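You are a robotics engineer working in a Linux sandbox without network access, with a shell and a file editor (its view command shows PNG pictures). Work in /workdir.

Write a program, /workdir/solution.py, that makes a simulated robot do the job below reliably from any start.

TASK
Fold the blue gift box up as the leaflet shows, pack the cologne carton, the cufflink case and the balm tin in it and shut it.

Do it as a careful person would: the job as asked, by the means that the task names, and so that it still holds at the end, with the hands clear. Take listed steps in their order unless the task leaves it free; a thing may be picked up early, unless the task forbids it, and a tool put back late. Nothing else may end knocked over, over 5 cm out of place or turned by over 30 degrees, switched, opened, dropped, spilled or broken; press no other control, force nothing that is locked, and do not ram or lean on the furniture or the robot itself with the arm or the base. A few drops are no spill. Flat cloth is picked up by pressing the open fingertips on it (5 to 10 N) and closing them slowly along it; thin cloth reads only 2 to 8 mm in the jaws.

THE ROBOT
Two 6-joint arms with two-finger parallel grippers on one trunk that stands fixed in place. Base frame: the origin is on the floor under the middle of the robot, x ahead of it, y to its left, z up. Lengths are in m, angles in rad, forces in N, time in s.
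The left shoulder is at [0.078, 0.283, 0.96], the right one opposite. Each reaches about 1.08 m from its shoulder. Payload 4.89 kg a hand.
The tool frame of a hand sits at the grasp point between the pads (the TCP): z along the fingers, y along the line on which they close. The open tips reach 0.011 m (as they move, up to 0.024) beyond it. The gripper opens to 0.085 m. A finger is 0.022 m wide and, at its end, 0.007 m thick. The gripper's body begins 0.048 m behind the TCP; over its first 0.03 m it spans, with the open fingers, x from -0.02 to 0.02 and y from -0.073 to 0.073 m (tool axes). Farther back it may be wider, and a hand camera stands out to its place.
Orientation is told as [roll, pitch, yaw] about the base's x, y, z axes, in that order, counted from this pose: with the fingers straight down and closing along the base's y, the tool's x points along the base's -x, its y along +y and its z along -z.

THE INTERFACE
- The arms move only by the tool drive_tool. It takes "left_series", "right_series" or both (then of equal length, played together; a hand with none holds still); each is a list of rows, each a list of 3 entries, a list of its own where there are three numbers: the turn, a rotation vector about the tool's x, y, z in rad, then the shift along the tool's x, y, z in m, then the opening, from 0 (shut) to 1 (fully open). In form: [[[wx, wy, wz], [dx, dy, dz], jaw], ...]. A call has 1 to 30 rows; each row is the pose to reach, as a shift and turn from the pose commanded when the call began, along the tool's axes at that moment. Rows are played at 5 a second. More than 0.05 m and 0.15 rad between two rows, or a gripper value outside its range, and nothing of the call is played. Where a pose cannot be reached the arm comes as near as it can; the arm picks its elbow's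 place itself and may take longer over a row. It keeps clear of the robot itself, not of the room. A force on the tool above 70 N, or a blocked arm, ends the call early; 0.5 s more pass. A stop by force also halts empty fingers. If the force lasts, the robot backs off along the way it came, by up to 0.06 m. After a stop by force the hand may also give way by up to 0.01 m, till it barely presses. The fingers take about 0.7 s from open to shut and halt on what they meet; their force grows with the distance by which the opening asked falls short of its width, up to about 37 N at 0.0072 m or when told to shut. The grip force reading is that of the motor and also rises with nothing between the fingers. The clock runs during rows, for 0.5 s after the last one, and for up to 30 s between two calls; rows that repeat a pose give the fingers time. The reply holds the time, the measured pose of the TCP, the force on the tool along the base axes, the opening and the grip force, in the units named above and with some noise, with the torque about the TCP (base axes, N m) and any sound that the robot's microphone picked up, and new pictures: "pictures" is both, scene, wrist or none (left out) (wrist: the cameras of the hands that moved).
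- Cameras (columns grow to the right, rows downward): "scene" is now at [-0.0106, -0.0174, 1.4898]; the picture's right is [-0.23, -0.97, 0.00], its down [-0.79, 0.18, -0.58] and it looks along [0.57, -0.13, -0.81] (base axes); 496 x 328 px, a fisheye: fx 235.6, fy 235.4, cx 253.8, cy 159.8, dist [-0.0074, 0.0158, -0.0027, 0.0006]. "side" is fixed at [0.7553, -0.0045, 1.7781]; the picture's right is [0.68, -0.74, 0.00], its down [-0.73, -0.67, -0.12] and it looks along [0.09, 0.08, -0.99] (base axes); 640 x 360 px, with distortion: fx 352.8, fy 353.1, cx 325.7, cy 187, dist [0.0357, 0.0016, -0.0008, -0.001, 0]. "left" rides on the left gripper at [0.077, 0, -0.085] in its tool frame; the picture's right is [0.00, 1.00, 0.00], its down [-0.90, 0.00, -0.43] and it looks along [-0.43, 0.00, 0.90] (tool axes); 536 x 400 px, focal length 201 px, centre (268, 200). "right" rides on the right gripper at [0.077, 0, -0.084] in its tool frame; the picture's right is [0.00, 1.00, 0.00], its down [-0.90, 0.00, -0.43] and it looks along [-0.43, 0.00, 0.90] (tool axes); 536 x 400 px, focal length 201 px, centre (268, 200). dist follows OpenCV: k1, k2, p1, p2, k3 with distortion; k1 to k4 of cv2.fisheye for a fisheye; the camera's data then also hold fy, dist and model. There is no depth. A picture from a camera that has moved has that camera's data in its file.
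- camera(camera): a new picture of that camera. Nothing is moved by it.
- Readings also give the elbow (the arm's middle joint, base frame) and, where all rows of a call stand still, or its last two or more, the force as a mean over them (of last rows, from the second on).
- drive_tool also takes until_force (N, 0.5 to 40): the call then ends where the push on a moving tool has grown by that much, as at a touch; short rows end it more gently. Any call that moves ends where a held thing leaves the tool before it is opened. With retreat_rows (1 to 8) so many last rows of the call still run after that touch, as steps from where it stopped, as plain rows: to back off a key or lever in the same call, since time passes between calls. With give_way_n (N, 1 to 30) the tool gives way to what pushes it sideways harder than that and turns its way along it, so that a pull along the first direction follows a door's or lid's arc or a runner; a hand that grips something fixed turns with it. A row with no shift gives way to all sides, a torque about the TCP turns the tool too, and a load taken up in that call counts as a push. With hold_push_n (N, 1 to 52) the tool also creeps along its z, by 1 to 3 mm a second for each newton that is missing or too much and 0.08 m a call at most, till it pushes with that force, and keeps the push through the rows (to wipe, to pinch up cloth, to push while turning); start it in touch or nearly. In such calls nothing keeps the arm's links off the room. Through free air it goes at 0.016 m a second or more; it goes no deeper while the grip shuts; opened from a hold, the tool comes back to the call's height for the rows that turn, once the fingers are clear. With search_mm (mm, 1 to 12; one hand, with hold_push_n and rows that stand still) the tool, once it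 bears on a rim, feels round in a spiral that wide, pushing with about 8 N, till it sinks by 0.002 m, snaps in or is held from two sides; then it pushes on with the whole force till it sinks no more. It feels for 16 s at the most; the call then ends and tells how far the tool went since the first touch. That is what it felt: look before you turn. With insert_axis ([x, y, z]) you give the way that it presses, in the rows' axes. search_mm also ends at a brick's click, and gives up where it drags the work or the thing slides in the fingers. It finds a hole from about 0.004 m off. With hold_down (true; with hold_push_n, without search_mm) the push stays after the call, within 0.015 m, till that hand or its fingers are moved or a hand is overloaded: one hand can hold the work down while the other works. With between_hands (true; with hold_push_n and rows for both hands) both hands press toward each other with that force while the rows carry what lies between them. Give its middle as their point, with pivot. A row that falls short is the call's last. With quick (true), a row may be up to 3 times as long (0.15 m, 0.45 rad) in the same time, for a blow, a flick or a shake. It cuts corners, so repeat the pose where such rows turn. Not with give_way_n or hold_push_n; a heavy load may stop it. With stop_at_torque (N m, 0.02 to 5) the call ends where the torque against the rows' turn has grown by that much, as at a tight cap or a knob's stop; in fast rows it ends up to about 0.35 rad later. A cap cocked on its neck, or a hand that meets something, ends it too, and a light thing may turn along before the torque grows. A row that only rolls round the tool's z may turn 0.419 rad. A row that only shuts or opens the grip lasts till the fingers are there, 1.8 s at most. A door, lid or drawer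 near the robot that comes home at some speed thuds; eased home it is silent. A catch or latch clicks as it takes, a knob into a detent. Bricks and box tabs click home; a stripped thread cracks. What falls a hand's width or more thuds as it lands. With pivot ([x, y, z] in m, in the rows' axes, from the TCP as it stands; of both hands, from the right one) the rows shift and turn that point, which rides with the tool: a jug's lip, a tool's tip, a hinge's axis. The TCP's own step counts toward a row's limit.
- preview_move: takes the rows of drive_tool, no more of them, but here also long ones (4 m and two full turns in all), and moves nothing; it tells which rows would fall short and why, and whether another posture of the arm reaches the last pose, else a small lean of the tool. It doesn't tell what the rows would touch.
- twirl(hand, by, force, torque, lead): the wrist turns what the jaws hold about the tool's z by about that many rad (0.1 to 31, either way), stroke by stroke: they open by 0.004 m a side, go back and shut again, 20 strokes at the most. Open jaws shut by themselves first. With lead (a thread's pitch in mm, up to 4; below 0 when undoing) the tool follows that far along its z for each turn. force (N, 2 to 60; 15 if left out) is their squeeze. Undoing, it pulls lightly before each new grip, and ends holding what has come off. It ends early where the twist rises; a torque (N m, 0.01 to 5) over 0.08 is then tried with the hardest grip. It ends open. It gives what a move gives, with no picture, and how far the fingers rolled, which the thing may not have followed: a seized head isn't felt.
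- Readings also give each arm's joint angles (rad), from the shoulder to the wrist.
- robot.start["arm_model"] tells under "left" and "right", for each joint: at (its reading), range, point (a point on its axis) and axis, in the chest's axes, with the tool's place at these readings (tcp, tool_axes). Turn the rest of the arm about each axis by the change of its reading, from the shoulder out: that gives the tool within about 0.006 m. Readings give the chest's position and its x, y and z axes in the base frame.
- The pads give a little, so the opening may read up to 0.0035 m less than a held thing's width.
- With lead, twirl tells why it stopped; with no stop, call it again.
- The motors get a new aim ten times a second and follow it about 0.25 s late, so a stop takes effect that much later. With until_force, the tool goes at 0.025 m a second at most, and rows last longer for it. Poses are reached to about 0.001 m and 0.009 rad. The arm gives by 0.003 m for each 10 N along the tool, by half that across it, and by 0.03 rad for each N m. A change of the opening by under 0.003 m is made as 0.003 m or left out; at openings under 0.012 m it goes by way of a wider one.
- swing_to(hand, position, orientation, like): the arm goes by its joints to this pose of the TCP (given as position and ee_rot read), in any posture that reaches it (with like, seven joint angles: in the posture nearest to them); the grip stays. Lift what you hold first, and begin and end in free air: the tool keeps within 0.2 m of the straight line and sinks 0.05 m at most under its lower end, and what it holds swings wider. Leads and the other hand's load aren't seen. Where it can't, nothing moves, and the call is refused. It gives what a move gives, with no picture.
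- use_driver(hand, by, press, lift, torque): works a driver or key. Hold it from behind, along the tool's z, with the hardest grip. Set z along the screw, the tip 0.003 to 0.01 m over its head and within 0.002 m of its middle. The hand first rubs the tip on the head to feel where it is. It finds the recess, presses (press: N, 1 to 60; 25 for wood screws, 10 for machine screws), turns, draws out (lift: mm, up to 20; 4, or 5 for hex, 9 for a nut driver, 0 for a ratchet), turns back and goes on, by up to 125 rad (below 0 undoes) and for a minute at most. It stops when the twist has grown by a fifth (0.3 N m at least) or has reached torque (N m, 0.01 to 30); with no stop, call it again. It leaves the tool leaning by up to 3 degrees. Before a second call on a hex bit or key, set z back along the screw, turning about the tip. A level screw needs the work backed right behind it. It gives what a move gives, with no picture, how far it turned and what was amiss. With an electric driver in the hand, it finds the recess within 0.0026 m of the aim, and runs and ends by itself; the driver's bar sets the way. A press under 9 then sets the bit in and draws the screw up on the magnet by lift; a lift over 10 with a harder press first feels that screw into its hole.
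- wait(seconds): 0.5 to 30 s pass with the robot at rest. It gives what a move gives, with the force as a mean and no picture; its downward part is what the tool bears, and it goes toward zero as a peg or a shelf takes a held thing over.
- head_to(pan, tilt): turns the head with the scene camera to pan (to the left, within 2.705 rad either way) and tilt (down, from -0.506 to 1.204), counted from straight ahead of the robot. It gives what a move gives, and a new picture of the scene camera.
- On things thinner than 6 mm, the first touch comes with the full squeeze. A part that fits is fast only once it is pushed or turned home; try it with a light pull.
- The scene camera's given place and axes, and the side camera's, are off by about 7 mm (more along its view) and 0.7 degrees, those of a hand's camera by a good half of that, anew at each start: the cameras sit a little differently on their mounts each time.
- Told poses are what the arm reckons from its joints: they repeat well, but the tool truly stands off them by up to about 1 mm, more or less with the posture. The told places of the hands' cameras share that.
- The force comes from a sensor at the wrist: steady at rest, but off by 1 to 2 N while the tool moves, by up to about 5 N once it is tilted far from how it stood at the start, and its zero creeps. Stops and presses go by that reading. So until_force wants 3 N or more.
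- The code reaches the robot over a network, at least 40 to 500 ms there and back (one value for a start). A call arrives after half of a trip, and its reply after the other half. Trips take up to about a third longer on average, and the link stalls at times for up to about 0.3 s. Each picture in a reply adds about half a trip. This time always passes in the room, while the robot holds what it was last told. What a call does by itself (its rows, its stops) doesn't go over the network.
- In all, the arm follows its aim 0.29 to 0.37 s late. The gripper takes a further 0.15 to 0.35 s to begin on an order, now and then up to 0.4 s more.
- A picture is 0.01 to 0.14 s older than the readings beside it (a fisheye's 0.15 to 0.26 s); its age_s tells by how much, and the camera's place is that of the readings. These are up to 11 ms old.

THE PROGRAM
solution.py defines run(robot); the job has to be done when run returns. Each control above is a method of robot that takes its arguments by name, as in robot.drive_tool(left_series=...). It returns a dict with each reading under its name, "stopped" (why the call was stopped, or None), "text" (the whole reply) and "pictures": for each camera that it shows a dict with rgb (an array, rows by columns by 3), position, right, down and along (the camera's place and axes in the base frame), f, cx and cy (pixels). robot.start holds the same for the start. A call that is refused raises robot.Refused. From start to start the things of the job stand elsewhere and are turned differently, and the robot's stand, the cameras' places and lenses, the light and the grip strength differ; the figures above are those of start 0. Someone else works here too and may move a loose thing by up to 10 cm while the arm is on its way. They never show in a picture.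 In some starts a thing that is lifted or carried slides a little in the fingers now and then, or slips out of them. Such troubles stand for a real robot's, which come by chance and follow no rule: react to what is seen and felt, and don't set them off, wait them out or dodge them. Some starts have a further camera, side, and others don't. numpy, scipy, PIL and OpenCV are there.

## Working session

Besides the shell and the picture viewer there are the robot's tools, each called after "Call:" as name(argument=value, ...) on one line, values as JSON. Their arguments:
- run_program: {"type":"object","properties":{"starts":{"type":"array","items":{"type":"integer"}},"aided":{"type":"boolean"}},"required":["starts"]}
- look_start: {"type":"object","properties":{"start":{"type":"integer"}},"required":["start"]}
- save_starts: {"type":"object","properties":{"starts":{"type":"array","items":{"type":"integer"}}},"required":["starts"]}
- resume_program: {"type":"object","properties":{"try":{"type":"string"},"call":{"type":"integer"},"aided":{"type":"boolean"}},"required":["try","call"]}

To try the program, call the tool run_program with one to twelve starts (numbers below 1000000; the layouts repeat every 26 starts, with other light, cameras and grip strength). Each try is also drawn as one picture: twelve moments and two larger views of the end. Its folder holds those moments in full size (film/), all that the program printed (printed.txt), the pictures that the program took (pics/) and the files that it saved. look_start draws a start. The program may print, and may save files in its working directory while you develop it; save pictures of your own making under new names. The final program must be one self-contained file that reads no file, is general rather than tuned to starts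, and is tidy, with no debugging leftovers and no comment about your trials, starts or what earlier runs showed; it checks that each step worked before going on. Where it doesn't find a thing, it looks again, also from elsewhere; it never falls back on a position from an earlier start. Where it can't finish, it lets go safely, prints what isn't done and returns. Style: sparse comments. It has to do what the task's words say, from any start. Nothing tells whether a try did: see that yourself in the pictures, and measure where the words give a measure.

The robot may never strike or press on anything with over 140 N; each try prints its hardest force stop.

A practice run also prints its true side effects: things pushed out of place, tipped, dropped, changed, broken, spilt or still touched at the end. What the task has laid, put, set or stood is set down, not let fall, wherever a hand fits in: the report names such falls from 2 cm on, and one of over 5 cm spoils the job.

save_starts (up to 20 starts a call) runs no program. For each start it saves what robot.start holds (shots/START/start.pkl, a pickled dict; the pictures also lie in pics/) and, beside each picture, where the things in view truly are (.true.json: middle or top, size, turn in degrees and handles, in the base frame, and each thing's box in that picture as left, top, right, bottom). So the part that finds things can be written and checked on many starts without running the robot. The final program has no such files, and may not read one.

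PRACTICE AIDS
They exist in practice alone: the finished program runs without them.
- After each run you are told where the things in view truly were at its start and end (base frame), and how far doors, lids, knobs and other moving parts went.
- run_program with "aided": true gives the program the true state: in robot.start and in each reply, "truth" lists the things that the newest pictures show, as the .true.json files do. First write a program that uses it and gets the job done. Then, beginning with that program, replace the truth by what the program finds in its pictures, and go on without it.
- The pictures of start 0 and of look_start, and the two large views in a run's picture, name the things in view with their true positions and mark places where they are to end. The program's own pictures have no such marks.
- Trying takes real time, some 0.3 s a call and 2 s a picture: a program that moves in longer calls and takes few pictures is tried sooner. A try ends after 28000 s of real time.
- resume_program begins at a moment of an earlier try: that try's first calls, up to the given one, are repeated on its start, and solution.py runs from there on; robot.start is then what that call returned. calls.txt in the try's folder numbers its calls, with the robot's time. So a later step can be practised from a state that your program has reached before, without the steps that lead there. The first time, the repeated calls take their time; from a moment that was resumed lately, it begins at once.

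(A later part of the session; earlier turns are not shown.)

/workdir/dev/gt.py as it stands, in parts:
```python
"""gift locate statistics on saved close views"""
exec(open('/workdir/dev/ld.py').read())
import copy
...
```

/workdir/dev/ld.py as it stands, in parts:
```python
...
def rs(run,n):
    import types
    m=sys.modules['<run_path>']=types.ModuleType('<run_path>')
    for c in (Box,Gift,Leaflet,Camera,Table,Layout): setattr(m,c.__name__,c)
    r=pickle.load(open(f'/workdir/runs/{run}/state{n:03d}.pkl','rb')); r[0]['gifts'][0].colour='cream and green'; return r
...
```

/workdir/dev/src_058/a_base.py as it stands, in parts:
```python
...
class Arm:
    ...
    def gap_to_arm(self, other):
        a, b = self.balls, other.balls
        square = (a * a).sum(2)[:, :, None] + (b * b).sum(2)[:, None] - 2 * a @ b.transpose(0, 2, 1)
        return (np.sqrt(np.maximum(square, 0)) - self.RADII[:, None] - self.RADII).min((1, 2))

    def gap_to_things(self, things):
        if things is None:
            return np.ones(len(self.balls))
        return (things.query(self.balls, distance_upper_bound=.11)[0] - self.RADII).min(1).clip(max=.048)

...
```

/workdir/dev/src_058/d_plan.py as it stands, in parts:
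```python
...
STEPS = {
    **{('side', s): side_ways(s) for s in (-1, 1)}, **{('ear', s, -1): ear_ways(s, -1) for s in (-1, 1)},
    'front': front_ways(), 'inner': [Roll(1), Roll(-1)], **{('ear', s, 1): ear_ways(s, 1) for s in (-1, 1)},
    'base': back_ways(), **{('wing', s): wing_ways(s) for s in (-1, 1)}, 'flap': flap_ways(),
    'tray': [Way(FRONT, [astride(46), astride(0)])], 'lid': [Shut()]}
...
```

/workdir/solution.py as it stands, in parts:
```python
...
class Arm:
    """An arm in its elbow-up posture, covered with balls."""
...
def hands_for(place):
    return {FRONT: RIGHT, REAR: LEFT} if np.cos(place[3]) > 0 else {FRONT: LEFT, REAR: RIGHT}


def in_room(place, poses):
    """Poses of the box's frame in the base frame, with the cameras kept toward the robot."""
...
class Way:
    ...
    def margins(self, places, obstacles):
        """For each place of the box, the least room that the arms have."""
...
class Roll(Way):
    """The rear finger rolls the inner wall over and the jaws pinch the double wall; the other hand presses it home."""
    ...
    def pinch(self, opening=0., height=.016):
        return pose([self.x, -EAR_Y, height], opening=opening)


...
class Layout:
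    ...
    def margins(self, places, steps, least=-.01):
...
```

```bash
cd /workdir && cat src/f_do.py
```

```text
def stirred(path, way_per_turn):
    """Lays small circles over a path that turns more than it travels: the box only turns along while it slides."""
    needed = way_per_turn * abs(path[-1, 5] - path[0, 5])
    if np.linalg.norm(np.diff(path[:, :2], axis=0), axis=1).sum() > needed:
        return path
    count = max(len(path), int(needed / .007) + 8)
    rows = np.array([np.interp(np.linspace(0, 1, count), np.linspace(0, 1, len(path)), each) for each in path.T]).T
    index = np.arange(count)
    rows[:, :2] += turned([.009, 0], index * np.pi / 4) * ramp(np.minimum(index, index[::-1]), 0, 3)[:, None]
    return rows


class Mover(Worker):
    """Carries the gifts and slides things over the table."""
    SQUEEZE = .0045

    def grips(self, gift, leans=(0,)):
        """The hands and poses that have room to take the gift, the best first."""
        clutter, found = cKDTree(self.clutter(gift)), []
        headings = wrap(gift.place[3] + rad(np.arange(0, 360, 30 if gift.round else 90)))
        for hand, heading, lean, spare in itertools.product(HANDS, headings, leans, (.02, .008)):
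            at = pose(gift.place[:3] + EZ * self.grip_height(lean), turned([lean, 0], heading), np.degrees(heading),
                      gift.across(heading) + spare)
            arm = Arm(hand, [shifted(at, EZ * up) for up in (0, .02, .05, .08)])
            if at[6] > FULL_OPENING or arm.slack.min() < .002 or arm.gap_to_table(self.level).min() < .008:
                continue
            room = min(arm.slack.min() + .01, arm.gap_to_things(self.rig.obstacles).min(), .04)
            gap = min(arm.gap_to_things(clutter).min(), .01)
            if room > .012 and gap > -.003:
                found.append((room + gap + spare - .005 * abs(heading) - .001 * abs(lean) - .2 * at[6], hand, at))
        return [each[1:] for each in sorted(found, key=lambda each: -each[0])]

    @staticmethod
    def grip_height(lean):
        return .005 + .009 * abs(sin(lean))

    def make_way(self, hand, poses):
        other = OTHER[hand]
        if Arm(hand, poses).gap_to_arm(Arm(other, self.rig.pose[other])).min() < .02:
            self.travel(other, self.aside(other))

    def drag(self, hand, path, force):
        """Presses on what lies under the first pose and draws it along the others."""
        rig = self.rig
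        self.travel(hand, shifted(path[0], EZ * .004))
        rig.must(hand, rig.pose[hand], still=1)
        if rig.feel(hand, -EZ, force, .008 + force * .0005) > force / 2:
            rig.move(hand, *(shifted(at, EZ * (rig.pose[hand][2] - path[0][2])) for at in path[1:]), still=1)
        rig.must(hand, shifted(rig.measured(hand), EZ * .03), pace=.015)

    def drag_gift(self, gift, spots):
        """Draws the gift to one of the spots, with the hand leaning as far as the reach needs."""
        clutter, outline = self.clutter(gift), gift.cloud()[:, :2]
        things, plan = cKDTree(clutter), cKDTree(clutter[:, :2])
        gap = min(.012, plan.query(outline)[0].min() - .002)

        def free(hand, poses, least):
            return self.own_room(hand, poses) > least and Arm(hand, poses).gap_to_things(things).min() > .008

        starts = []
        for (lean, nearer), hand, side in itertools.product(
                ((0, 0), (20, 0), (35, 0), (45, 0), (55, 0), (57, .4), (57, .72)), HANDS, (1, -1)):
            toward = unit(shoulder_of(hand)[:2] - gift.place[:2])
            to_edge = .1 - cast(gift.prisms(), gift.place[:3] + np.r_[toward * .1, .01], -np.r_[toward, 0][None])[0][0]
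            tip = np.r_[toward * (nearer * to_edge - .007 * cos(lean) * (lean > 0)), gift.height + .007 * sin(lean)]
            at = pose(gift.place[:3] + tip, toward * lean,
                      np.degrees(wrap(np.arctan2(toward[1], toward[0]) + side * np.pi / 2)))
            if free(hand, at, .004):
                starts.append((hand, at))
        for least, spot in itertools.product((.012, .004), spots):
            shifts = np.linspace(0, spot - gift.place[:3], 16) * [1, 1, 0]
            if plan.query(outline + shifts[:, None, :2])[0].min() < gap:
                continue
            for hand, at in starts:
                path = np.array([shifted(at, shift) for shift in shifts])
                if free(hand, path, least):
                    self.make_way(hand, path)
                    self.drag(hand, path, 7)
                    gift.place = np.r_[spot, gift.place[3]]
                    return
        raise NoRoom(f'the {gift.name} cannot be moved')

    def take(self, gift, hand, grip):
        """Closes the jaws on the gift, if a last look from above shows it still there."""
        rig, expected = self.rig, gift.place
        self.travel(hand, raised(grip, self.level + .065))
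        views = [self.view(hand)]
        if fit(gift, views, reaches=(5, 3, 2)) < .7:
            gift.place = expected
            if not self.locate(gift, views, expected, .12):
                return False
        off = gift.place - expected
        turn = 0 if gift.round else wrap(off[3], np.pi)
        if np.linalg.norm(off[:2]) > .008 or abs(turn) > .15:
            return False
        grip = grip + np.r_[off[:2], 0, 0, 0, turn, 0]
        rig.must(hand, shifted(grip, EZ * (gift.height + .006)), pace=.015)
        if not rig.creep(hand, grip):
            rig.must(hand, shifted(rig.pose[hand], EZ * .04))
            return False
        size = gift.across(grip[5])
        for opening in (size + .006, size - self.SQUEEZE):
            rig.move(hand, shifted(grip, opening=opening), still=3)
        if rig.width(hand) > size - .7 * self.SQUEEZE:
            return True
        self.let_go(hand, size + .012)
        return False

    def let_go(self, hand, opening):
        self.rig.move(hand, shifted(self.rig.pose[hand], opening=min(opening, FULL_OPENING)), still=3)
        self.rig.must(hand, raised(shifted(self.rig.pose[hand], EZ * .03), self.level + .07), pace=.015)

    def carry(self, gift, hand, grip, goal):
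        """Takes the gift and sets it down at the goal, or back where it lay if something is in the way there."""
        rig = self.rig
        size = gift.across(grip[5])
        way = self.low_way(gift, hand, *(shifted(at, opening=size - self.SQUEEZE) for at in (grip, goal)))
        if not self.take(gift, hand, grip):
            return
        start, yaw, full = rig.pose[hand], gift.place[3] - grip[5], size - .7 * self.SQUEEZE
        if rig.move(hand, *way, pace=.025, still=1, least_width=full):
            self.lower(hand, goal[2], full)
        if rig.width(hand) > full and rig.measured(hand)[2] > goal[2] + .017:
            passed = np.linalg.norm(way[:, :2] - rig.pose[hand][:2], axis=1).argmin()
            rig.move(hand, way[passed], *way[passed::-1], pace=.025, still=1, least_width=full)
            self.lower(hand, start[2], full)
        gift.place = np.r_[rig.pose[hand][:2], self.level, rig.pose[hand][5] + yaw]
        gift.set_down = rig.width(hand) > full
        self.let_go(hand, size + .007)

    def lower(self, hand, height, full):
        """Brings what the hand holds down till it is borne."""
        rig, at = self.rig, self.rig.pose[hand]
        if rig.width(hand) > full and rig.creep(hand, np.r_[at[:2], height + .002, at[3:]], least_width=full):
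            rig.wait(.5)
            rig.feel(hand, -EZ, 3, .005)

    def low_way(self, gift, hand, grip, goal):
        """A way for the full hand that is no higher than what lies under it makes necessary."""
        clutter = self.clutter(gift)
        things, plan = cKDTree(clutter), cKDTree(clutter[:, :2])
        size = np.hypot(gift.length, gift.width) / 2 + .02
        ways = []
        for bow in [np.zeros(2), *(turned([far, 0], way) for far in (.08, .16) for way in rad(range(0, 360, 45)))]:
            share = np.linspace(0, 1, 24)[:, None]
            path = grip + (goal - grip) * share
            path[:, :2] += 4 * share * (1 - share) * bow
            tops = [clutter[near, 2].max(initial=self.level) for near in plan.query_ball_point(path[:, :2], size)]
            path[:, 2] = np.array(tops) + grip[2] - gift.place[2] + .016
            for _ in range(12):
                path[Arm(hand, path).gap_to_things(things) < .006, 2] += .01
            path[:, 2] = np.max([path[:, 2], np.r_[path[1:, 2], 0], np.r_[0, path[:-1, 2]]], 0)
            if self.own_room(hand, path) > .008 and self.table.depth(path[:, :2]).min() > min(
                    .04, self.table.depth(path[[0, -1], :2]).min() - .002):
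                ways.append((path[:, 2].max() + path[:, 2].mean() + .1 * np.linalg.norm(bow), path))
        if not ways:
            raise NoRoom(f'there is no free way for the {gift.name}')
        path = min(ways, key=lambda each: each[0])[1]
        self.make_way(hand, np.vstack([path, grip, goal]))
        return np.array([path[0], path[0], *path, path[-1]])

    def park(self, gift, covered, hands=HANDS, farthest=.1):
        """Brings the gift to a spot that is clear of the covered points and at most so far out of easy reach."""
        taken = np.vstack([covered, *(other.cloud()[:, :2] + off for other in self.gifts if other is not gift
                                      for off in rectangle(-.015, .015, -.015, .015))])
        spots, things = self.layout.free_spots(gift, taken, hands, farthest), cKDTree(self.clutter(gift))
        grips = self.grips(gift)[:3] + self.grips(gift, (-45, -35, -20, 20, 35, 45))[:6]
        for spot, (hand, grip) in itertools.product(spots, grips):
            goal = shifted(grip, spot - gift.place[:3])
            if self.own_room(hand, goal) > .02 and Arm(hand, goal).gap_to_things(things)[0] > .005:
                self.carry(gift, hand, grip, goal)
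                break
        else:
            self.drag_gift(gift, spots)
        self.look_at(gift)

    def packers(self):
        """The hands that reach all of the box's floor."""
        floor = points_at(self.box.place, [[-.05, 0, 0], [.05, 0, 0]])
        return [hand for hand in HANDS if out_of_reach(floor, [hand]).max() < .01] or HANDS

    def bring_nearer(self, gift, covered):
        hands = self.packers()
        self.park(gift, covered, hands, max(0, out_of_reach(gift.place, hands)[0] - .02))

    def fetch_gifts(self, steps):
        """Brings far gifts nearer while the arms can still reach low over the flat box."""
        covered = points_at(self.box.place, self.layout.footprint(steps))
        for gift in sorted(self.gifts, key=lambda gift: out_of_reach(gift.place)[0]):
            for _ in range(4):
                if out_of_reach(gift.place)[0] < .012:
                    break
                self.look_at(gift)
                try:
                    self.bring_nearer(gift, covered)
                except NoRoom:
                    break

    def slide_box(self, route):
        """Slides the box along as much of the route as one press of the open fingertips can."""
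        box, options = self.box, []
        spots = [(x, 0, 0) for x in (-.118, .118) if box.angles['side', np.sign(x)] < 3]
        spots += [(0, 0, 90)] + ([(0, .18, 90)] if box.angles['back'] < 3 else [])
        for (x, y, heading), flip, hand in itertools.product(spots, (0, 180), HANDS):
            at = pose([x, y, CARD], heading=heading + flip, opening=.07)
            path = np.array([poses_at(place, at) for place in route])
            path[:, 5] += wrap(path[len(path) // 2, 5]) - path[len(path) // 2, 5]
            arm = Arm(hand, path)
            tips = path[:, None, :2] + turned([[0, .045], [0, -.045]], path[:, 5:6])
            fine = (arm.slack > .005) & (arm.gap_to_things(self.rig.obstacles) > .015) & (self.table.depth(tips).min(1) > .01)
            count = np.r_[fine, False].argmin()
            merit = count - 8 * (x == 0) - abs(path[:, 5]).max() + 10 * min(arm.slack.min(), .1) - 99 * (count < 2)
            options.append((merit, hand, x == 0, path[:count]))
        _, hand, central, path = max(options, key=lambda each: each[0])
        if len(path) < 2:
            raise Trouble('neither hand can slide the box')
        self.make_way(hand, path)
        beyond = shifted(path[-1], .005 * unit(path[-1, :3] - path[0, :3]))
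        self.drag(hand, np.vstack([stirred(path, .7 if central else .3), beyond]), 14)
        box.place = route[len(path) - 1].copy()
        self.look_at_box()

    def advance(self, route, footprint):
        """Parks a gift that is in the box's way; if there is none, slides the box. False if nothing was to do."""
        layout = self.layout

        def blocks(gift):
            return layout.gaps(gift, route[-1:], footprint)[0] < .008 or layout.swept(gift, route)

        for gift in filter(blocks, self.loose_gifts()):
            self.look_at(gift)
            if blocks(gift):
                self.park(gift, np.vstack([*at_places(route, layout.footprint([])), *at_places(route[-1:], footprint)]))
                return True
        if len(route) > 1:
            self.slide_box(route)
        return len(route) > 1

    def loose_gifts(self):
        return [gift for gift in self.gifts if not self.holds(gift)]

    def make_room(self, steps, wanted):
        """Sees to it that the arms have room for these steps and that no gift lies in their way."""
        box, layout, goal = self.box, self.layout, None
        for _ in range(14):
            margin = layout.margins(box.place[None], steps)[0]
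            if margin < wanted and goal is None:
                goal = layout.best_place(steps, self.loose_gifts())
                wanted = min(wanted, layout.margins(goal[None], steps)[0] - .006)
            if goal is not None and abs(box.prisms(goal) - box.prisms()).max() < .015:
                wanted = min(wanted, max(margin, .005))
            route = layout.route(goal, self.loose_gifts()) if margin < wanted else box.place[None]
            for count in (len(route), len(route) * 2 // 3, len(route) // 3):
                try:
                    if not self.advance(route[:count], layout.footprint(steps if count == len(route) else [])):
                        return
                    break
                except NoRoom:
                    if count < len(route) / 2 or len(route) == 1:
                        raise
        raise Trouble('no room could be made for folding')


class Job(Mover):
    """Folds, packs and shuts the box."""
    # For each gift: its spot in the box and the headings at which the jaws have room there.
    BERTHS = {'cologne carton': ((0, .0025), (90, -90)), 'balm tin': ((-.049, .003), (0, 180)),
              'cufflink case': ((.049, .003), (0, 180))}

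    def __init__(self, robot):
        super().__init__(robot)
        self.to_do = ['folding the box', 'packing the gifts', 'shutting the lid']

    def best_way(self, name):
        margins = [min(.03, way.margins(self.box.place[None], self.layout.obstacles)[0]) for way in STEPS[name]]
        way = STEPS[name][int(np.argmax(np.array(margins) - .004 * np.arange(len(margins))))]
        hands = hands_for(self.box.place)
        return way, hands[way.worker], hands[way.helper]

    def follow(self, hand, *poses, **options):
        self.rig.must(hand, *self.here(poses), **options)

    def take_stand(self, way, worker, helper, start):
        self.both_to({helper: self.here(shifted(way.holder, EZ * .008)), worker: self.here(start)})

    def pin(self, hand, at, force):
        free = self.rig.force(hand)
        self.follow(hand, shifted(at, -EZ * force * .0003), pace=.004, still=2)
        if self.rig.feel(hand, -EZ, force, .004 + force * .0002, free) < force / 2:
            raise Trouble('the box is not under the hand that is to hold it')

    def stand_down(self, way, worker, helper):
        self.rig.must(worker, *self.rise(worker, self.rig.pose[worker], self.level + way.hover))
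        self.follow(helper, shifted(way.holder, EZ * .02), pace=.015)

    def lift_edge(self, way, worker, helper, preload):
        """Raises a flat panel: one fingertip lifts its edge by friction and hands it to the flat of the other."""
        rig = self.rig
        inward = np.r_[turned(way.inward[:2], self.box.place[3]), 0]
        start = self.here(shifted(way.start, opening=way.SPREAD))
        side = max((-1, 1), key=lambda s: rig.room(worker, [way.rocked(start, inward, s, 1, -1)])[0]
                   - .01 * s * np.cross(EZ, inward)[0])
        start = way.rocked(start, inward, side, 0, 1)
        rig.must(worker, shifted(start, EZ * .004), still=2)
        free = rig.force(worker)
        rig.must(worker, start, still=2)
        on_table = rig.feel(worker, -EZ, 3, .0025, free)
        start = shifted(rig.pose[worker], EZ * .0003 * max(0, on_table - 3))
        rig.must(worker, start)
        self.pin(helper, way.holder, 30)
        rig.must(worker, shifted(start, inward * .005), still=2)
        rig.feel(worker, inward, preload + 1, .014, free)
        square = way.rocked(rig.pose[worker], inward, side, 0, -1)
        rig.must(worker, *(way.rocked(square, inward, side, roll, swing) for roll, swing in (
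            (.25, 1), (.5, 1), (.75, 1), (1, 1), (1, 1), (1, .3), (1, -.3), (1, -1))), still=1)
        anchor, first = rig.pose[worker], np.degrees(way.HEAD_START / way.length)
        for third, angles in enumerate(np.split(np.linspace(first, way.lift, 13)[1:], 3)):
            rig.must(worker, *(shifted(anchor, way.length * (inward * (cos(first) - cos(a)) + EZ * (sin(a) - sin(first))))
                               for a in angles), still=1)
            radial = inward * cos(angles[-1]) - EZ * sin(angles[-1])
            push = (free - rig.force(worker)) @ radial
            if push < 1 and third == 1:
                break
            anchor = shifted(anchor, radial * np.clip((.7 * preload - push) * .0003, -.002, .002))
        height = rig.pose[worker][2] - self.level
        self.follow(worker, raised(way.start, height), pace=.01)
        rig.must(helper, shifted(rig.pose[helper], EZ * .005))
        self.follow(worker, shifted(way.start, EZ * .0015), pace=.02)
        return third == 2

    def fold(self, name, top, preload):
        way, worker, helper = self.best_way(name)
        angle = self.box.angles[name]
        if angle < 14:
            self.take_stand(way, worker, helper, shifted(way.start, EZ * .004))
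            started = self.lift_edge(way, worker, helper, preload)
        else:
            self.take_stand(way, worker, helper, shifted(way.under(angle - 8), -way.inward * .01))
            self.pin(helper, way.holder, 18)
            started = True
        if started:
            self.follow(worker, *map(way.under, np.arange(max(15, angle - 8), 71, 5)),
                        *map(way.beyond, np.linspace(max(78, angle - 8), top, 9)), pace=.008, still=1)
            self.rig.wait(1 if name == 'front' else 15)
            self.follow(worker, *map(way.beyond, np.linspace(top, .4 * top, 7)), way.leaving(top), pace=.015)
            self.box.angles[name] = .55 * top
        self.stand_down(way, worker, helper)
        self.look_at_box(name, *(panel for panel in Box.PANELS if name[0] == 'side' and Box.PANELS[panel][0] == name))

    def sweep(self, name, top):
        way, worker, helper = self.best_way(name)
        side, angle = self.box.angles['side', way.s], self.box.angles[name]
        angles = np.linspace(min(60 if angle > 45 else -22, angle) - 25, top, 15)
        self.take_stand(way, worker, helper, way.at(angles[0], side))
        self.pin(helper, way.holder, 15)
        self.follow(worker, *(way.at(a, side) for a in angles), pace=.015, still=1)
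        self.rig.wait(15)
        self.follow(worker, *(way.at(a, side) for a in np.linspace(top, 65, 7)), pace=.015)
        if self.box.angles['inner'] < 45:
            self.follow(worker, way.at(30, side), *way.nudge, way.nudge[-1], way.nudge[1], pace=.01)
        self.stand_down(way, worker, helper)
        self.box.angles[name] = .6 * top
        self.look_at_box(name)

    def crease(self, name):
        """Folds one panel, and further again if it springs back too far."""
        way = STEPS[name][0]
        top = way.top
        for attempt in range(5):
            if isinstance(way, Sweep):
                self.sweep(name, top)
            else:
                self.fold(name, top, way.push + 2 * attempt)
            angle = self.box.angles[name]
            if angle >= way.enough:
                return
            if angle > .4 * top:
                top = min(way.top + (5 if name[0] == 'side' else 14), top * (way.enough + 4) / angle)
            self.make_room([name], .005)
        raise Trouble('a crease will not stay folded')

    def lock_front(self):
        """Rolls the inner wall over the ears and presses its tabs into their slots."""
        rig, box, clicks = self.rig, self.box, self.rig.clicks
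        way, worker, helper = self.best_way('inner')
        curled = bool(box.angles['top'] + box.angles['inner'] > 55)
        self.take_stand(way, worker, helper, way.curled[0] if curled else way.path[0])
        self.pin(helper, way.holder, 26)
        self.follow(worker, *(way.curled if curled else way.rise), pace=.01, still=1)
        if not curled:
            self.follow(worker, *way.over[:7], pace=.005, still=10)
            self.follow(worker, *way.over[6::-1], *way.rise[:2:-1], *way.rise[3:], pace=.01, still=1)
        for part in (way.over[5 * curled:], way.down):
            self.follow(worker, *part, pace=.005, still=2)
        self.follow(worker, *(at for at in way.shut for _ in range(3)), way.pinch(), still=3)
        height = rig.measured(worker)[2] - self.level
        for lift in (.002, .004, .006, .009):
            if rig.width(worker) > .0125:
                self.follow(worker, way.pinch(0, height + lift), still=4)
        if rig.width(worker) > .016:
            self.follow(worker, way.pinch(way.OPENING, height), still=4)
            self.stand_down(way, worker, helper)
            raise Trouble('the inner wall will not lie against the front wall')
        self.follow(helper, *way.across, pace=.025, still=2)
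        free = rig.force(helper)
        self.follow(helper, way.press, pace=.005, still=2)
        for force in (24, 32, 40):
            rig.feel(helper, -EZ, force, .014, free)
            self.follow(worker, way.pinch(.0125, height), still=5)
            if rig.clicks - clicks >= 2:
                break
            self.follow(worker, way.pinch(0, height), still=4)
        self.follow(worker, way.pinch(.03, height), still=4)
        rig.feel(helper, -EZ, 34, .006, free)
        self.follow(helper, *way.across[:0:-1], pace=.02)
        self.follow(worker, way.pinch(.03, way.hover), pace=.025)
        if rig.clicks == clicks:
            raise Trouble('the tabs of the front wall have not clicked home')
        box.angles.update({name: 90. for name in ('front', 'top', 'inner')})
        box.angles.update({name: 90. for s in (-1, 1) for name in (('side', s), ('ear', s, -1))})
        self.look_at_box()

    def lower_tray(self):
        """Tips the tray back onto the table, which leaves the lid leaning open."""
        box, hand = self.box, hands_for(self.box.place)[FRONT]
        tilt = box.angles['base']
        self.make_way(hand, self.here([raised(astride(tilt), .2), astride(tilt), astride(0)]))
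        self.travel(hand, self.here(astride(tilt)), .17)
        self.follow(hand, *map(astride, np.linspace(tilt, 0, 9)), pace=.01, still=1)
        self.follow(hand, astride(0, .006), still=4)
        self.follow(hand, astride(0, .034), still=3)
        self.follow(hand, shifted(astride(0, .034), EZ * .06))
        box.angles.update(base=0., back=tilt)
        self.look_at_box('back')

    def packed(self, gift):
        spot, headings = self.BERTHS[gift.name]
        x, y, _ = abs(points_in(self.box.place, gift.place[:3]) - [*spot, 0])
        askew = abs(wrap(gift.place[3] - self.box.place[3] - rad(headings[0]), np.pi)) * (gift.length > .06)
        return gift.set_down and x < .006 and y < (.007 if gift.length > .06 else .015) and askew < .15

    def pack(self, gift):
        spot, headings = self.BERTHS[gift.name]
        self.look_at(gift)
        for _ in range(8):
            if self.packed(gift):
                return
            berth = points_at(self.box.place, [*spot, CARD + self.grip_height(0)])
            goals = [pose(berth, heading=np.degrees(wrap(self.box.place[3] + rad(heading)))) for heading in headings]
            options = [(hand, grip, goal) for (hand, grip), goal in itertools.product(self.grips(gift), goals)
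                       if self.own_room(hand, goal) > .012]
            if options:
                self.carry(gift, *min(options[:4], key=lambda each: abs(each[2][5] - each[1][5]) + abs(each[2][5])))
                self.look_at_box()
                self.look_at(gift)
            else:
                self.bring_nearer(gift, self.clutter(gift)[:, :2])
        raise Trouble(f'the {gift.name} is not in the box')

    def shut(self):
        rig, box = self.rig, self.box
        way, worker, helper = self.best_way('lid')
        back = box.angles['back']
        self.both_to({helper: self.here(shifted(way.stop, -EY * .012)),
                      worker: self.here(shifted(way.behind(back - 4), EY * .012))})
        self.follow(helper, way.stop, pace=.005)
        self.follow(worker, *map(way.behind, np.linspace(back - 4, 90, 12)), pace=.012)
        self.follow(worker, way.on_lid(-2, .1), way.on_lid(-3), pace=.008, still=1)
        self.follow(worker, *map(way.on_lid, np.linspace(0, 59, 13)), pace=.008, still=1)
        self.follow(helper, shifted(way.stop, -EY * .035), way.guide[0], still=1)
        self.follow(helper, *way.guide[1:], pace=.004, still=1)
        self.follow(worker, *map(way.on_lid, (63, 67, 71, 75)), still=1)
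        self.follow(helper, way.corner(-.08, .063, 10), way.clear, pace=.015)
        self.follow(worker, *map(way.on_lid, (79, 83, 86, 89, 92, 94)), still=1)
        rig.wait(15)
        rig.must(worker, shifted(rig.pose[worker], EZ * .02), pace=.004)
        box.angles.update({'back': 88., 'lid': 92., 'flap': 87., ('wing', -1): 90., ('wing', 1): 90.})
        self.look_at_box('lid')
        if box.angles['back'] + box.angles['lid'] < 172:
            raise Trouble('the lid has not stayed shut')

    def fold_step(self, steps):
        name = steps[0]
        self.make_room(steps, .005)
        if name == 'inner':
            self.lock_front()
        elif name == 'tray':
            self.lower_tray()
        else:
            self.crease(name)

    def fold_up(self, steps):
        for index, name in enumerate(steps[:-1]):
            panels = {'inner': ('front', 'top', 'inner'), 'tray': ('base', 'back')}.get(name, [name])
            self.persist(self.fold_step, steps[index:], panels=panels)

    def prepare(self):
        self.make_room(STEPS, .022)
        self.fetch_gifts(STEPS)

    def pack_all(self):
        for gift in self.gifts + self.gifts[:-1]:
            self.pack(gift)
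        if not all(map(self.packed, self.gifts)):
            raise Trouble('the gifts do not all lie in their places')

    def do(self):
        self.persist(self.survey)
        self.persist(self.prepare, panels=())
        self.fold_up(list(STEPS))
        self.to_do.pop(0)
        self.persist(self.pack_all, panels=())
        self.to_do.pop(0)
        self.persist(self.shut, panels=('back', 'lid', 'flap'))
        self.to_do.pop(0)
```

```bash
cd /workdir && cat dev/ld.py dev/rs src/z_dev.py; ls runs/059_start36 | head -30; grep -n "^24[4-7]" runs/059_start36/calls.txt | cut -c1-300
```

```text
import sys,time,os; sys.path.insert(0,'/workdir/dev')
from data import *
for f in sorted(os.listdir('/workdir/src')):
    if f[0] in 'abcdef' and f.endswith('.py'): exec(compile(open('/workdir/src/'+f).read(),f,'exec'))
np.set_printoptions(precision=1,suppress=True,linewidth=200)
def survey(s):
    f=sorted(glob.glob(f'/workdir/runs/*_start{s}/views.pkl'))[-1]
    cams={k:Camera() for k in('scene','left','right')}
    return [View(cams[n],p,q) for n,p,q in pickle.load(open(f,'rb'))]
def show(rows,name='a'):
    def rgb(i):
        if i.ndim==2: i=np.repeat((i.clip(0,1)*255).astype('u1')[...,None],3,2)
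        return i
    rows=[np.hstack([rgb(i) for i in r]) for r in rows]; w=max(r.shape[1] for r in rows)
    cv2.imwrite(f'/workdir/v/{name}.png',np.vstack([np.pad(r,((0,0),(0,w-r.shape[1]),(0,0))) for r in rows])[...,::-1])
def rview(run,n,cams=None):
    f=glob.glob(f'/workdir/runs/{run:03d}_*/view{n:03d}.pkl')[0]
    cam,pic,poses,place,angles,T=pickle.load(open(f,'rb'))
    v=View(cams[cam] if cams else Camera(),pic,poses); v.place,v.angles,v.T,v.name=place,angles,T,cam
    return v
def rstate(run,n):
    import types
    m=sys.modules['<run_path>']=types.ModuleType('<run_path>')
    for c in (Box,Gift,Leaflet,Camera,Table,Layout): setattr(m,c.__name__,c)
    r=pickle.load(open(glob.glob(f'/workdir/runs/{run:03d}_*/state{n:03d}.pkl')[0],'rb')); r[0]['box'].paint=Box().paint; return r
def draw(v,things,k=1,crop=None,base=None):
    im=v.picture['rgb'].copy() if base is None else np.repeat((base.clip(0,1)*255).astype('u1')[...,None],3,2)
    im=cv2.resize(im,None,fx=k,fy=k,interpolation=cv2.INTER_CUBIC)
    for t in things:
        for q in t.prisms():
            for ring in q[1:] if len(t.own)>1 else q:
                cv2.polylines(im,[((v.project(ring)+.5)*k*8-4).astype(np.int32)],True,(255,255,0),1,cv2.LINE_AA,3)
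    if crop is not None:
        c=(v.project(crop[0])*k).astype(int); r=crop[1]*k; im=np.pad(im,((r,r),(r,r),(0,0)))[max(0,c[1]):max(0,c[1])+2*r,max(0,c[0]):max(0,c[0])+2*r]
    return im
def rs(run,n):
    import types
    m=sys.modules['<run_path>']=types.ModuleType('<run_path>')
    for c in (Box,Gift,Leaflet,Camera,Table,Layout): setattr(m,c.__name__,c)
    r=pickle.load(open(f'/workdir/runs/{run}/state{n:03d}.pkl','rb')); r[0]['gifts'][0].colour='cream and green'; return r
def rv(run,n,cams=None):
    cam,pic,poses,place,angles,T=pickle.load(open(f'/workdir/runs/{run}/view{n:03d}.pkl','rb'))
    v=View(cams[cam] if cams else Camera(),pic,poses); v.place,v.angles,v.T,v.name=place,angles,T,cam
    return v
#!/usr/bin/env python3
# rs RUN[_startN] CALL 'code' : builds solution.py for resume_program
import sys,glob,base64,zlib,os
r=sys.argv[1].split('_'); call,code=int(sys.argv[2]),sys.argv[3]
b=base64.b64encode(zlib.compress(open(glob.glob(f'/workdir/runs/{int(r[0]):03d}_{r[1] if len(r)>1 else "*"}/state{call:03d}.pkl')[0],'rb').read())).decode()
open('/workdir/src/r.py','w').write(f"import base64,zlib\ndef main(j):\n    SPY.n={call}; load(j,zlib.decompress(base64.b64decode('{b}')))\n"+''.join('    '+l+'\n' for l in code.split('\n')))
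os.system('/workdir/src/mk r.py')


import pickle, time, traceback, functools
np.set_printoptions(precision=1, suppress=True, linewidth=250)
LOG = open('log.txt', 'w')
def say(*a): print(*a, file=LOG, flush=True)
class Spy:
    def __init__(s, robot):
        s.r = robot; s.start = robot.start; s.Refused = robot.Refused; s.n = 0; s.T = {}; s.t = 0; s.fmax = 0
        s.raw = open('raw.txt', 'w')
    def __getattr__(s, name):
        def call(**k):
            out = getattr(s.r, name)(**k); s.n += 1
            T = out.get('truth')
            if T and out.get('pictures'):
                T = T['things'] if isinstance(T, dict) else T
                s.T.update({t['name'].replace('blue gift box ', ''): dict(t, n=s.n) for t in T})
            if 'time_s' in out:
                s.t = out['time_s']
                extra = [l[:140] for l in out['text'].split('tilt:')[-1].split('\n')[1:] if 'as was asked' not in l and l.strip()]
                if extra and name != 'head_to' and not (k.get('until_force') and 'touch' in str(extra) and len(extra) < 2): say('   !!', s.n, extra)
                f = max(np.linalg.norm(out[h + '_contact_force']) for h in HANDS)
                if f > 40: say('   FORCE', s.n, f)
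                P = JOB.box.place
                if P is not None:
                    print(s.n, name[0], ''.join(h[0] for h in HANDS if h + '_series' in k), *[str(x) for h in HANDS for x in (
                        (points_in(P, out[h + '_position'] - Rotation.from_euler('xyz', out[h + '_ee_rot']).as_matrix()[:, 2] * finger_reach(out[h + '_grip_width'])) * 1e3).round(1),
                        np.r_[turned(np.array(out[h + '_contact_force'][:2]), -P[3]), out[h + '_contact_force'][2]], 'w%.1f/%.0f' % (out[h + '_grip_width'] * 1e3, out[h + '_finger_force']))], file=s.raw, flush=True)
            return out
        return call
def short(k): return k[0] + ''.join('-+'[i > 0] for i in k[1:]) if isinstance(k, tuple) and 0 else (k[0][0] + ''.join('-+'[i > 0] for i in k[1:]) if isinstance(k, tuple) else k[:2])
TN = {('side', -1): 'left side', ('side', 1): 'right side', ('ear', -1, -1): 'left front ear', ('ear', 1, -1): 'right front ear', ('ear', -1, 1): 'left back ear', ('ear', 1, 1): 'right back ear',
      ('wing', -1): 'left lid wing', ('wing', 1): 'right lid wing', 'front': 'front wall', 'top': 'wall top', 'inner': 'inner wall', 'back': 'back wall', 'base': 'back wall', 'lid': 'lid', 'flap': 'lid flap'}
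def box_line(j):
    T = {k: t for k, t in SPY.T.items() if t['n'] >= SPY.n - 1}; P = j.box.place; o = '%.3f %.3f %.0f' % (P[0], P[1], np.degrees(P[3]))
    if 'blue gift box' in T:
        b = T['blue gift box']; c = points_in(P, b['centre']) * 1e3; c[1] -= 64 * (1 - cos(b['tilt']))
        o += ' err(%.1f %.1f %.1f)' % (c[0], c[1], wrap(b['yaw'] - np.degrees(P[3]), 360))
    for k, a in j.box.angles.items():
        t = T.get(TN[k], {}).get('now')
        if abs(a) > 2 or (t and abs(t) > 4 and k not in ('base', 'back')): o += ' %s=%.0f' % (short(k), a) + ('/%.0f' % t if t is not None else '')
    return o
def gift_line(j, g):
    if g.place is None: return g.name[:3] + ' None'
    o = '%s %s' % (g.name[:3], (g.place * [1e3, 1e3, 1e3, 57.3]).round().astype(int)); t = SPY.T.get(g.name)
    if t and t['n'] >= SPY.n - 1: o += ' err(%.1f %.1f %.0f t%d)' % (*((np.array(t['centre'][:2]) - g.place[:2]) * 1e3), 0 if g.round else wrap(t['yaw'] - np.degrees(g.place[3]), 180), t['tilt'])
    return o
def save(j):
    pickle.dump(({k: v for k, v in j.__dict__.items() if k not in ('robot', 'rig')}, j.rig.pose, j.rig.clicks), open('state%03d.pkl' % SPY.n, 'wb'))
def trace(cls, name, after=None, before=None, keep=False):
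    f = getattr(cls, name)
    def g(self, *a, **k):
        if keep: save(self)
        if before: say(SPY.n, '%.0fs' % SPY.t, name, before(self, *a))
        r = f(self, *a, **k)
        if after: say(' ', SPY.n, name, after(self, r, *a))
        return r
    setattr(cls, name, g)
VIEWS = []
_view = Worker.view
def view(self, camera):
    v = _view(self, camera); pickle.dump((camera, v.picture, dict(self.rig.pose), self.box.place, dict(self.box.angles), SPY.T), open('view%03d.pkl' % SPY.n, 'wb')); return v
Worker.view = view
_fit = fit; Q = [0]
def fit(*a, **k):
    q = _fit(*a, **k)
    if a[0].name == 'box': Q[0] = q
    return q
_lab = Worker.look_at_box
trace(Worker, 'survey', lambda j, r: 'z%.4f %s | leaflet %s | %s' % (j.level, box_line(j), j.leaflet.place * [100, 100, 0, 57.3], ' '.join(gift_line(j, g) for g in j.gifts)))
trace(Worker, 'look_at_box', lambda j, r, *a: box_line(j) + ' q%.2f' % Q[0])
trace(Worker, 'look_at', lambda j, r, g, *a: gift_line(j, g))
trace(Mover, 'park', before=lambda j, g, *a: g.name)
trace(Mover, 'drag_gift', before=lambda j, g, *a: g.name)
trace(Mover, 'carry', lambda j, r, *a: r, lambda j, g, h, a, b: '%s %s %.0f>%.0f' % (g.name, h, np.degrees(a[5]), np.degrees(b[5])))
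trace(Mover, 'slide_box', before=lambda j, r: r[-1] * [1e3, 1e3, 0, 57.3])
trace(Job, 'fold', before=lambda j, n, t, a: (n, round(t), j.best_way(n)[1]), keep=True)
trace(Job, 'sweep', before=lambda j, n, t: (n, round(t)), keep=True)
for n in ('lock_front', 'lower_tray', 'shut'): trace(Job, n, before=lambda j: '', keep=True)
trace(Job, 'prepare', before=lambda j: '', keep=True)
trace(Job, 'pack', before=lambda j, g: g.name, keep=True)
def peek(tag='', cam=None):
    for c in [cam] if cam else HANDS: SPY.camera(camera=c); SPY.n -= 0
    say('   peek', SPY.n, tag, ' '.join('%s=%.0f' % (''.join(w[0] for w in k.split()), t['now']) for k, t in SPY.T.items() if t['n'] >= SPY.n - 1 and abs(t.get('now', 0)) > 2))
def rest(j, name):
    S = list(STEPS); j.fold_up(S[S.index(name):]); finish(j)
def finish(j):
    j.persist(j.pack_all, panels=()); j.persist(j.shut, panels=('back', 'lid', 'flap'))
_tinit = Trouble.__init__
def tinit(s, *a):
    _tinit(s, *a); say('  TROUBLE', SPY.n, a, [(f.name, f.lineno) for f in traceback.extract_stack() if f.filename == __file__ and len(f.name) > 2][3:-1] if '__file__' in globals() else [f.name for f in traceback.extract_stack() if len(f.name) > 2][-6:-1])
Trouble.__init__ = tinit
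def load(j, path):
    d, j.rig.pose, j.rig.clicks = pickle.loads(path); j.__dict__.update(d); j.rig.obstacles = j.layout.obstacles; j.box.paint = Box().paint
    j.gifts[0].colour = 'cream and green'
def run(robot):
    global SPY, JOB
    import sys, types, __main__
    me = sys.modules.get(Box.__module__)
    if me is None: me = sys.modules[Box.__module__] = types.ModuleType(Box.__module__)
    for c in (Box, Gift, Leaflet, Camera, Table, Layout): setattr(me, c.__name__, c)
    SPY = Spy(robot); JOB = Job(SPY); t = time.time()
    try: main(JOB)
    except Exception as e:
        say('FAILED at', SPY.n, repr(e), [(f.name, f.lineno) for f in traceback.extract_tb(e.__traceback__) if len(f.name) > 2][2:]); print('FAILED', repr(e))
    say('end', SPY.n, '%.0fs' % SPY.t, 'real %.0f' % (time.time() - t), 'cpu %.0f' % time.process_time())
calls.txt
film
film.png
log.txt
pics
printed.txt
raw.txt
solution.py
state029.pkl
state100.pkl
state137.pkl
state167.pkl
state184.pkl
state201.pkl
state232.pkl
state255.pkl
state275.pkl
state295.pkl
view006.pkl
view008.pkl
view010.pkl
view013.pkl
view015.pkl
view028.pkl
view029.pkl
view031.pkl
view034.pkl
view048.pkl
view062.pkl
view063.pkl
244:244 699.8 s drive_tool
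245:245 704.1 s drive_tool
246:246 705.5 s drive_tool
247:247 707.7 s drive_tool
```

```bash
cd /workdir && sed -n 1737p runs/059_start36/solution.py; dev/lg 59_start36 220 | tail -22; cat > /tmp/d5.py <<'E'
exec(open('/workdir/dev/ld.py').read())
d,poses,_=rs('059_start36',232); P=d['box'].place; print(P*[1e3,1e3,1e3,57.3])
hands=hands_for(P); print(hands)
names=np.repeat(['upper','elbow','fore','w1','w2','fl'],[n for _,n in Arm.LINKS]).tolist()+['h%d'%i for i in range(len(Arm.HAND))]
for s in (1,-1):
    way=Roll(s); print('Roll',s,'margin',way.margins(P[None],d['layout'].obstacles)*1e3)
    for z in (.073,.0712,.063,.055):
        at=way.press.copy(); at[2]=z
        a=Arm(hands[way.worker],in_room(P,way.pinch())); b=Arm(hands[way.helper],in_room(P,at))
        D=np.linalg.norm(a.balls[0][:,None]-b.balls[0][None],axis=2)-Arm.RADII[:,None]-Arm.RADII
        idx=np.dstack(np.unravel_index(D.argsort(None),D.shape))[0][:5]
        print(z,[(names[i],i,names[j],j,round(D[i,j]*1e3,1)) for i,j in idx], a.slack*1e3,b.slack*1e3)
E
python3 /tmp/d5.py
```

```text
        self.follow(helper, way.press, pace=.005, still=2)
  137 look_at_box 0.529 0.042 298 err(-0.2 -0.9 0.0) s-=89 e--=-23/-23 e-+=-23/-23 q0.93
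137 390s fold (('side', 1), 157, 'right')
  167 look_at_box 0.530 0.043 298 err(-0.2 -0.8 0.1) s-=89 e--=-22/-23 e-+=-23/-23 s+=92/91 e+-=-29/-28 e++=-30/-28 q0.92
167 470s sweep (('ear', -1, -1), 160)
  184 look_at_box 0.531 0.043 298 err(-0.2 -0.7 -0.2) s-=90 e--=95/95 e-+=-23/-23 s+=92/91 e+-=-28/-28 e++=-30/-28 q0.94
184 527s sweep (('ear', 1, -1), 160)
  201 look_at_box 0.532 0.044 298 err(-0.3 0.2 0.2) s-=90 e--=95/95 e-+=-23/-23 s+=92/91 e+-=95/94 e++=-30/-28 q0.92
201 584s fold ('front', 90, 'right')
  232 look_at_box 0.534 0.044 298 err(0.2 -0.4 0.1) fr=46/41 to=0/10 s-=90 e--=94/95 e-+=-23/-23 s+=91/91 e+-=94/94 e++=-30/-27 q0.93
232 656s lock_front 
  TROUBLE 246 ('the left hand was held up on its way',) [('persist', 1176), ('fold_step', 1817), ('lock_front', 1737), ('follow', 1612), ('must', 245)]
  255 look_at_box 0.535 0.045 298 err(0.4 -0.5 0.4) fr=105/90 to=71/76 in=120/104 s-=90 e--=76/90 e-+=-23/-23 s+=91/91 e+-=74/90 e++=-30/-27 q0.81
255 720s lock_front 
  TROUBLE 266 ('the left hand was held up on its way',) [('persist', 1176), ('fold_step', 1817), ('lock_front', 1737), ('follow', 1612), ('must', 245)]
  275 look_at_box 0.537 0.045 298 err(0.3 -0.9 0.4) fr=89/90 to=77/78 in=112/101 s-=90 e--=85/90 e-+=-23/-23 s+=91/91 e+-=85/90 e++=-30/-27 q0.96
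275 769s lock_front 
  TROUBLE 286 ('the left hand was held up on its way',) [('persist', 1176), ('fold_step', 1817), ('lock_front', 1737), ('follow', 1612), ('must', 245)]
  295 look_at_box 0.538 0.045 297 err(0.5 -0.6 0.6) fr=89/90 to=82/79 in=107/100 s-=90 e--=86/90 e-+=-23/-23 s+=91/90 e+-=86/90 e++=-30/-27 q0.95
295 818s lock_front 
  TROUBLE 306 ('the left hand was held up on its way',) [('persist', 1176), ('fold_step', 1817), ('lock_front', 1737), ('follow', 1612), ('must', 245)]
FAILED at 306 Trouble('the left hand was held up on its way') [('fold_up', 1826), ('persist', 1176), ('fold_step', 1817), ('lock_front', 1737), ('follow', 1612), ('must', 245)]
end 306 852s real 1071 cpu 42
[534.3  44.4 739.6 297.9]
{'front': 'right', 'rear': 'left'}
Roll 1 margin [-12.6]
0.073 [('h4', np.int64(31), 'h11', np.int64(38), np.float64(14.0)), ('h4', np.int64(31), 'h13', np.int64(40), np.float64(16.9)), ('h4', np.int64(31), 'h12', np.int64(39), np.float64(17.0)), ('h4', np.int64(31), 'h14', np.int64(41), np.float64(17.5)), ('h4', np.int64(31), 'h15', np.int64(42), np.float64(22.2))] [130.] [16.3]
0.0712 [('h4', np.int64(31), 'h11', np.int64(38), np.float64(14.7)), ('h4', np.int64(31), 'h12', np.int64(39), np.float64(17.8)), ('h4', np.int64(31), 'h13', np.int64(40), np.float64(18.2)), ('h4', np.int64(31), 'h14', np.int64(41), np.float64(18.8)), ('h4', np.int64(31), 'h15', np.int64(42), np.float64(23.8))] [130.] [16.2]
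0.063 [('h4', np.int64(31), 'h11', np.int64(38), np.float64(18.4)), ('h4', np.int64(31), 'h12', np.int64(39), np.float64(21.7)), ('h4', np.int64(31), 'h0', np.int64(27), np.float64(23.2)), ('h4', np.int64(31), 'h13', np.int64(40), np.float64(24.4)), ('h4', np.int64(31), 'h14', np.int64(41), np.float64(25.0))] [130.] [15.9]
0.055 [('h4', np.int64(31), 'h0', np.int64(27), np.float64(22.6)), ('h4', np.int64(31), 'h11', np.int64(38), np.float64(22.8)), ('h4', np.int64(31), 'h12', np.int64(39), np.float64(26.1)), ('h4', np.int64(31), 'h13', np.int64(40), np.float64(30.8)), ('h4', np.int64(31), 'h9', np.int64(36), np.float64(30.9))] [130.] [15.8]
Roll -1 margin [33.4]
0.073 [('w1', np.int64(17), 'w2', np.int64(21), np.float64(10.3)), ('w1', np.int64(17), 'w1', np.int64(20), np.float64(10.6)), ('w1', np.int64(17), 'w2', np.int64(22), np.float64(14.1)), ('fl', np.int64(25), 'fore', np.int64(13), np.float64(14.5)), ('fore', np.int64(16), 'w2', np.int64(21), np.float64(19.5))] [121.7] [76.]
0.0712 [('w1', np.int64(17), 'w2', np.int64(21), np.float64(8.9)), ('w1', np.int64(17), 'w1', np.int64(20), np.float64(9.5)), ('w1', np.int64(17), 'w2', np.int64(22), np.float64(13.2)), ('fl', np.int64(25), 'fore', np.int64(13), np.float64(13.4)), ('fore', np.int64(16), 'w2', np.int64(21), np.float64(18.3))] [121.7] [76.3]
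0.063 [('w1', np.int64(17), 'w2', np.int64(21), np.float64(2.8)), ('w1', np.int64(17), 'w1', np.int64(20), np.float64(5.1)), ('fl', np.int64(25), 'fore', np.int64(13), np.float64(8.4)), ('w1', np.int64(17), 'w2', np.int64(22), np.float64(9.8)), ('fore', np.int64(16), 'w2', np.int64(21), np.float64(12.7))] [121.7] [77.5]
0.055 [('w1', np.int64(17), 'w2', np.int64(21), np.float64(-2.8)), ('w1', np.int64(17), 'w1', np.int64(20), np.float64(1.2)), ('fl', np.int64(25), 'fore', np.int64(13), np.float64(3.6)), ('w1', np.int64(17), 'w2', np.int64(22), np.float64(7.0)), ('fore', np.int64(16), 'w2', np.int64(21), np.float64(7.7))] [121.7] [78.7]
```

```bash
cd /workdir && cat > /tmp/d6.py <<'E'
exec(open('/workdir/dev/ld.py').read())
names=np.repeat(['upper','elbow','fore','w1','w2','fl'],[n for _,n in Arm.LINKS]).tolist()+['h%d'%i for i in range(len(Arm.HAND))]
import re
for run in sorted(glob.glob('/workdir/runs/05[89]_*')):
    r=run.split('/')[-1]; out=[]
    log=open(run+'/log.txt').read()
    for m in re.finditer(r'^(\d+) \d+s (fold|sweep|lock_front|shut) (.*)$',log,re.M):
        n=int(m[1]); name={'lock_front':'inner','shut':'lid'}.get(m[2]) or eval(m[3])[0]
        d,poses,_=rs(r,n); P=d['box'].place; hands=hands_for(P)
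        mg=[min(.03,w.margins(P[None],d['layout'].obstacles)[0]) for w in STEPS[name]]
        k=int(np.argmax(np.array(mg)-.004*np.arange(len(mg)))); way=STEPS[name][k]
        p,h=zip(*way.stands)
        a=Arm(hands[way.worker],in_room(P,p)); b=Arm(hands[way.helper],in_room(P,h))
        D=(np.linalg.norm(a.balls[:,:,None]-b.balls[:,None],axis=3)-Arm.RADII[:,None]-Arm.RADII).min(0)
        ll=D[:27,:27]; lh=np.minimum(D[:27,27:],D[27:,:27].T)
        i,j=np.unravel_index(ll.argmin(),ll.shape); u,v=np.unravel_index(lh.argmin(),lh.shape)
        if ll.min()<.03: out.append(f'{name}{k} LL {ll.min()*1e3:.0f} {names[i]}-{names[j]}')
        if lh.min()<.02: out.append(f'{name}{k} LH {lh.min()*1e3:.0f} {names[u]}-h{v}')
    print(r,out)
d,poses,_=rs('059_start36',232); P=d['box'].place;hands=hands_for(P)
way=Roll(1);p,h=zip(*way.stands)
a=Arm(hands[way.worker],in_room(P,p)); b=Arm(hands[way.helper],in_room(P,h))
print(a.gap_to_arm(b)*1e3,a.slack*1e3,b.slack*1e3,a.gap_to_things(d['layout'].obstacles)*1e3,b.gap_to_things(d['layout'].obstacles)*1e3)
E
python3 /tmp/d6.py
```

```text
058_start16 []
058_start19 []
058_start2 []
058_start22 ['inner0 LL 23 w2-w1', "('wing', -1)0 LL 9 fl-w2", "('wing', -1)0 LH 16 w2-h3"]
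058_start4 ["('wing', -1)0 LL 20 w2-w2"]
058_start7 ["('side', -1)0 LL 22 fl-w2", "('wing', 1)0 LL 1 w2-fl", "('wing', 1)0 LL 1 w2-fl"]
059_start29 []
059_start31 []
059_start32 ['inner0 LH 19 w2-h6']
059_start34 []
059_start35 ["('wing', 1)0 LL 12 w2-w2"]
059_start36 ["('side', -1)0 LL 5 fl-w2", "('side', -1)0 LH 15 w2-h3", 'inner1 LL 3 w1-w2', 'inner1 LL 2 w1-w2', 'inner1 LL 2 w1-w2', 'inner1 LL 1 w1-w2']
059_start37 ["('side', -1)0 LL 7 fl-w2", "('side', -1)0 LH 18 w2-h3"]
059_start39 ["('side', -1)0 LL 20 fl-w2", "('wing', 1)0 LL -0 w2-fl"]
[191.4  88.5  50.9   2.5 195.   22.9  44.3  14.   18.4] [-22.6  82.4 116.4 130.  -10.  130.  130.  130.  130. ] [113.5 113.5 113.5 113.5 113.5 113.5  72.1  16.3  15.9] [48. 48. 48. 48. 48. 48. 48. 48. 48.] [48.  48.  48.  48.  48.  48.   3.1 48.  48. ]
```

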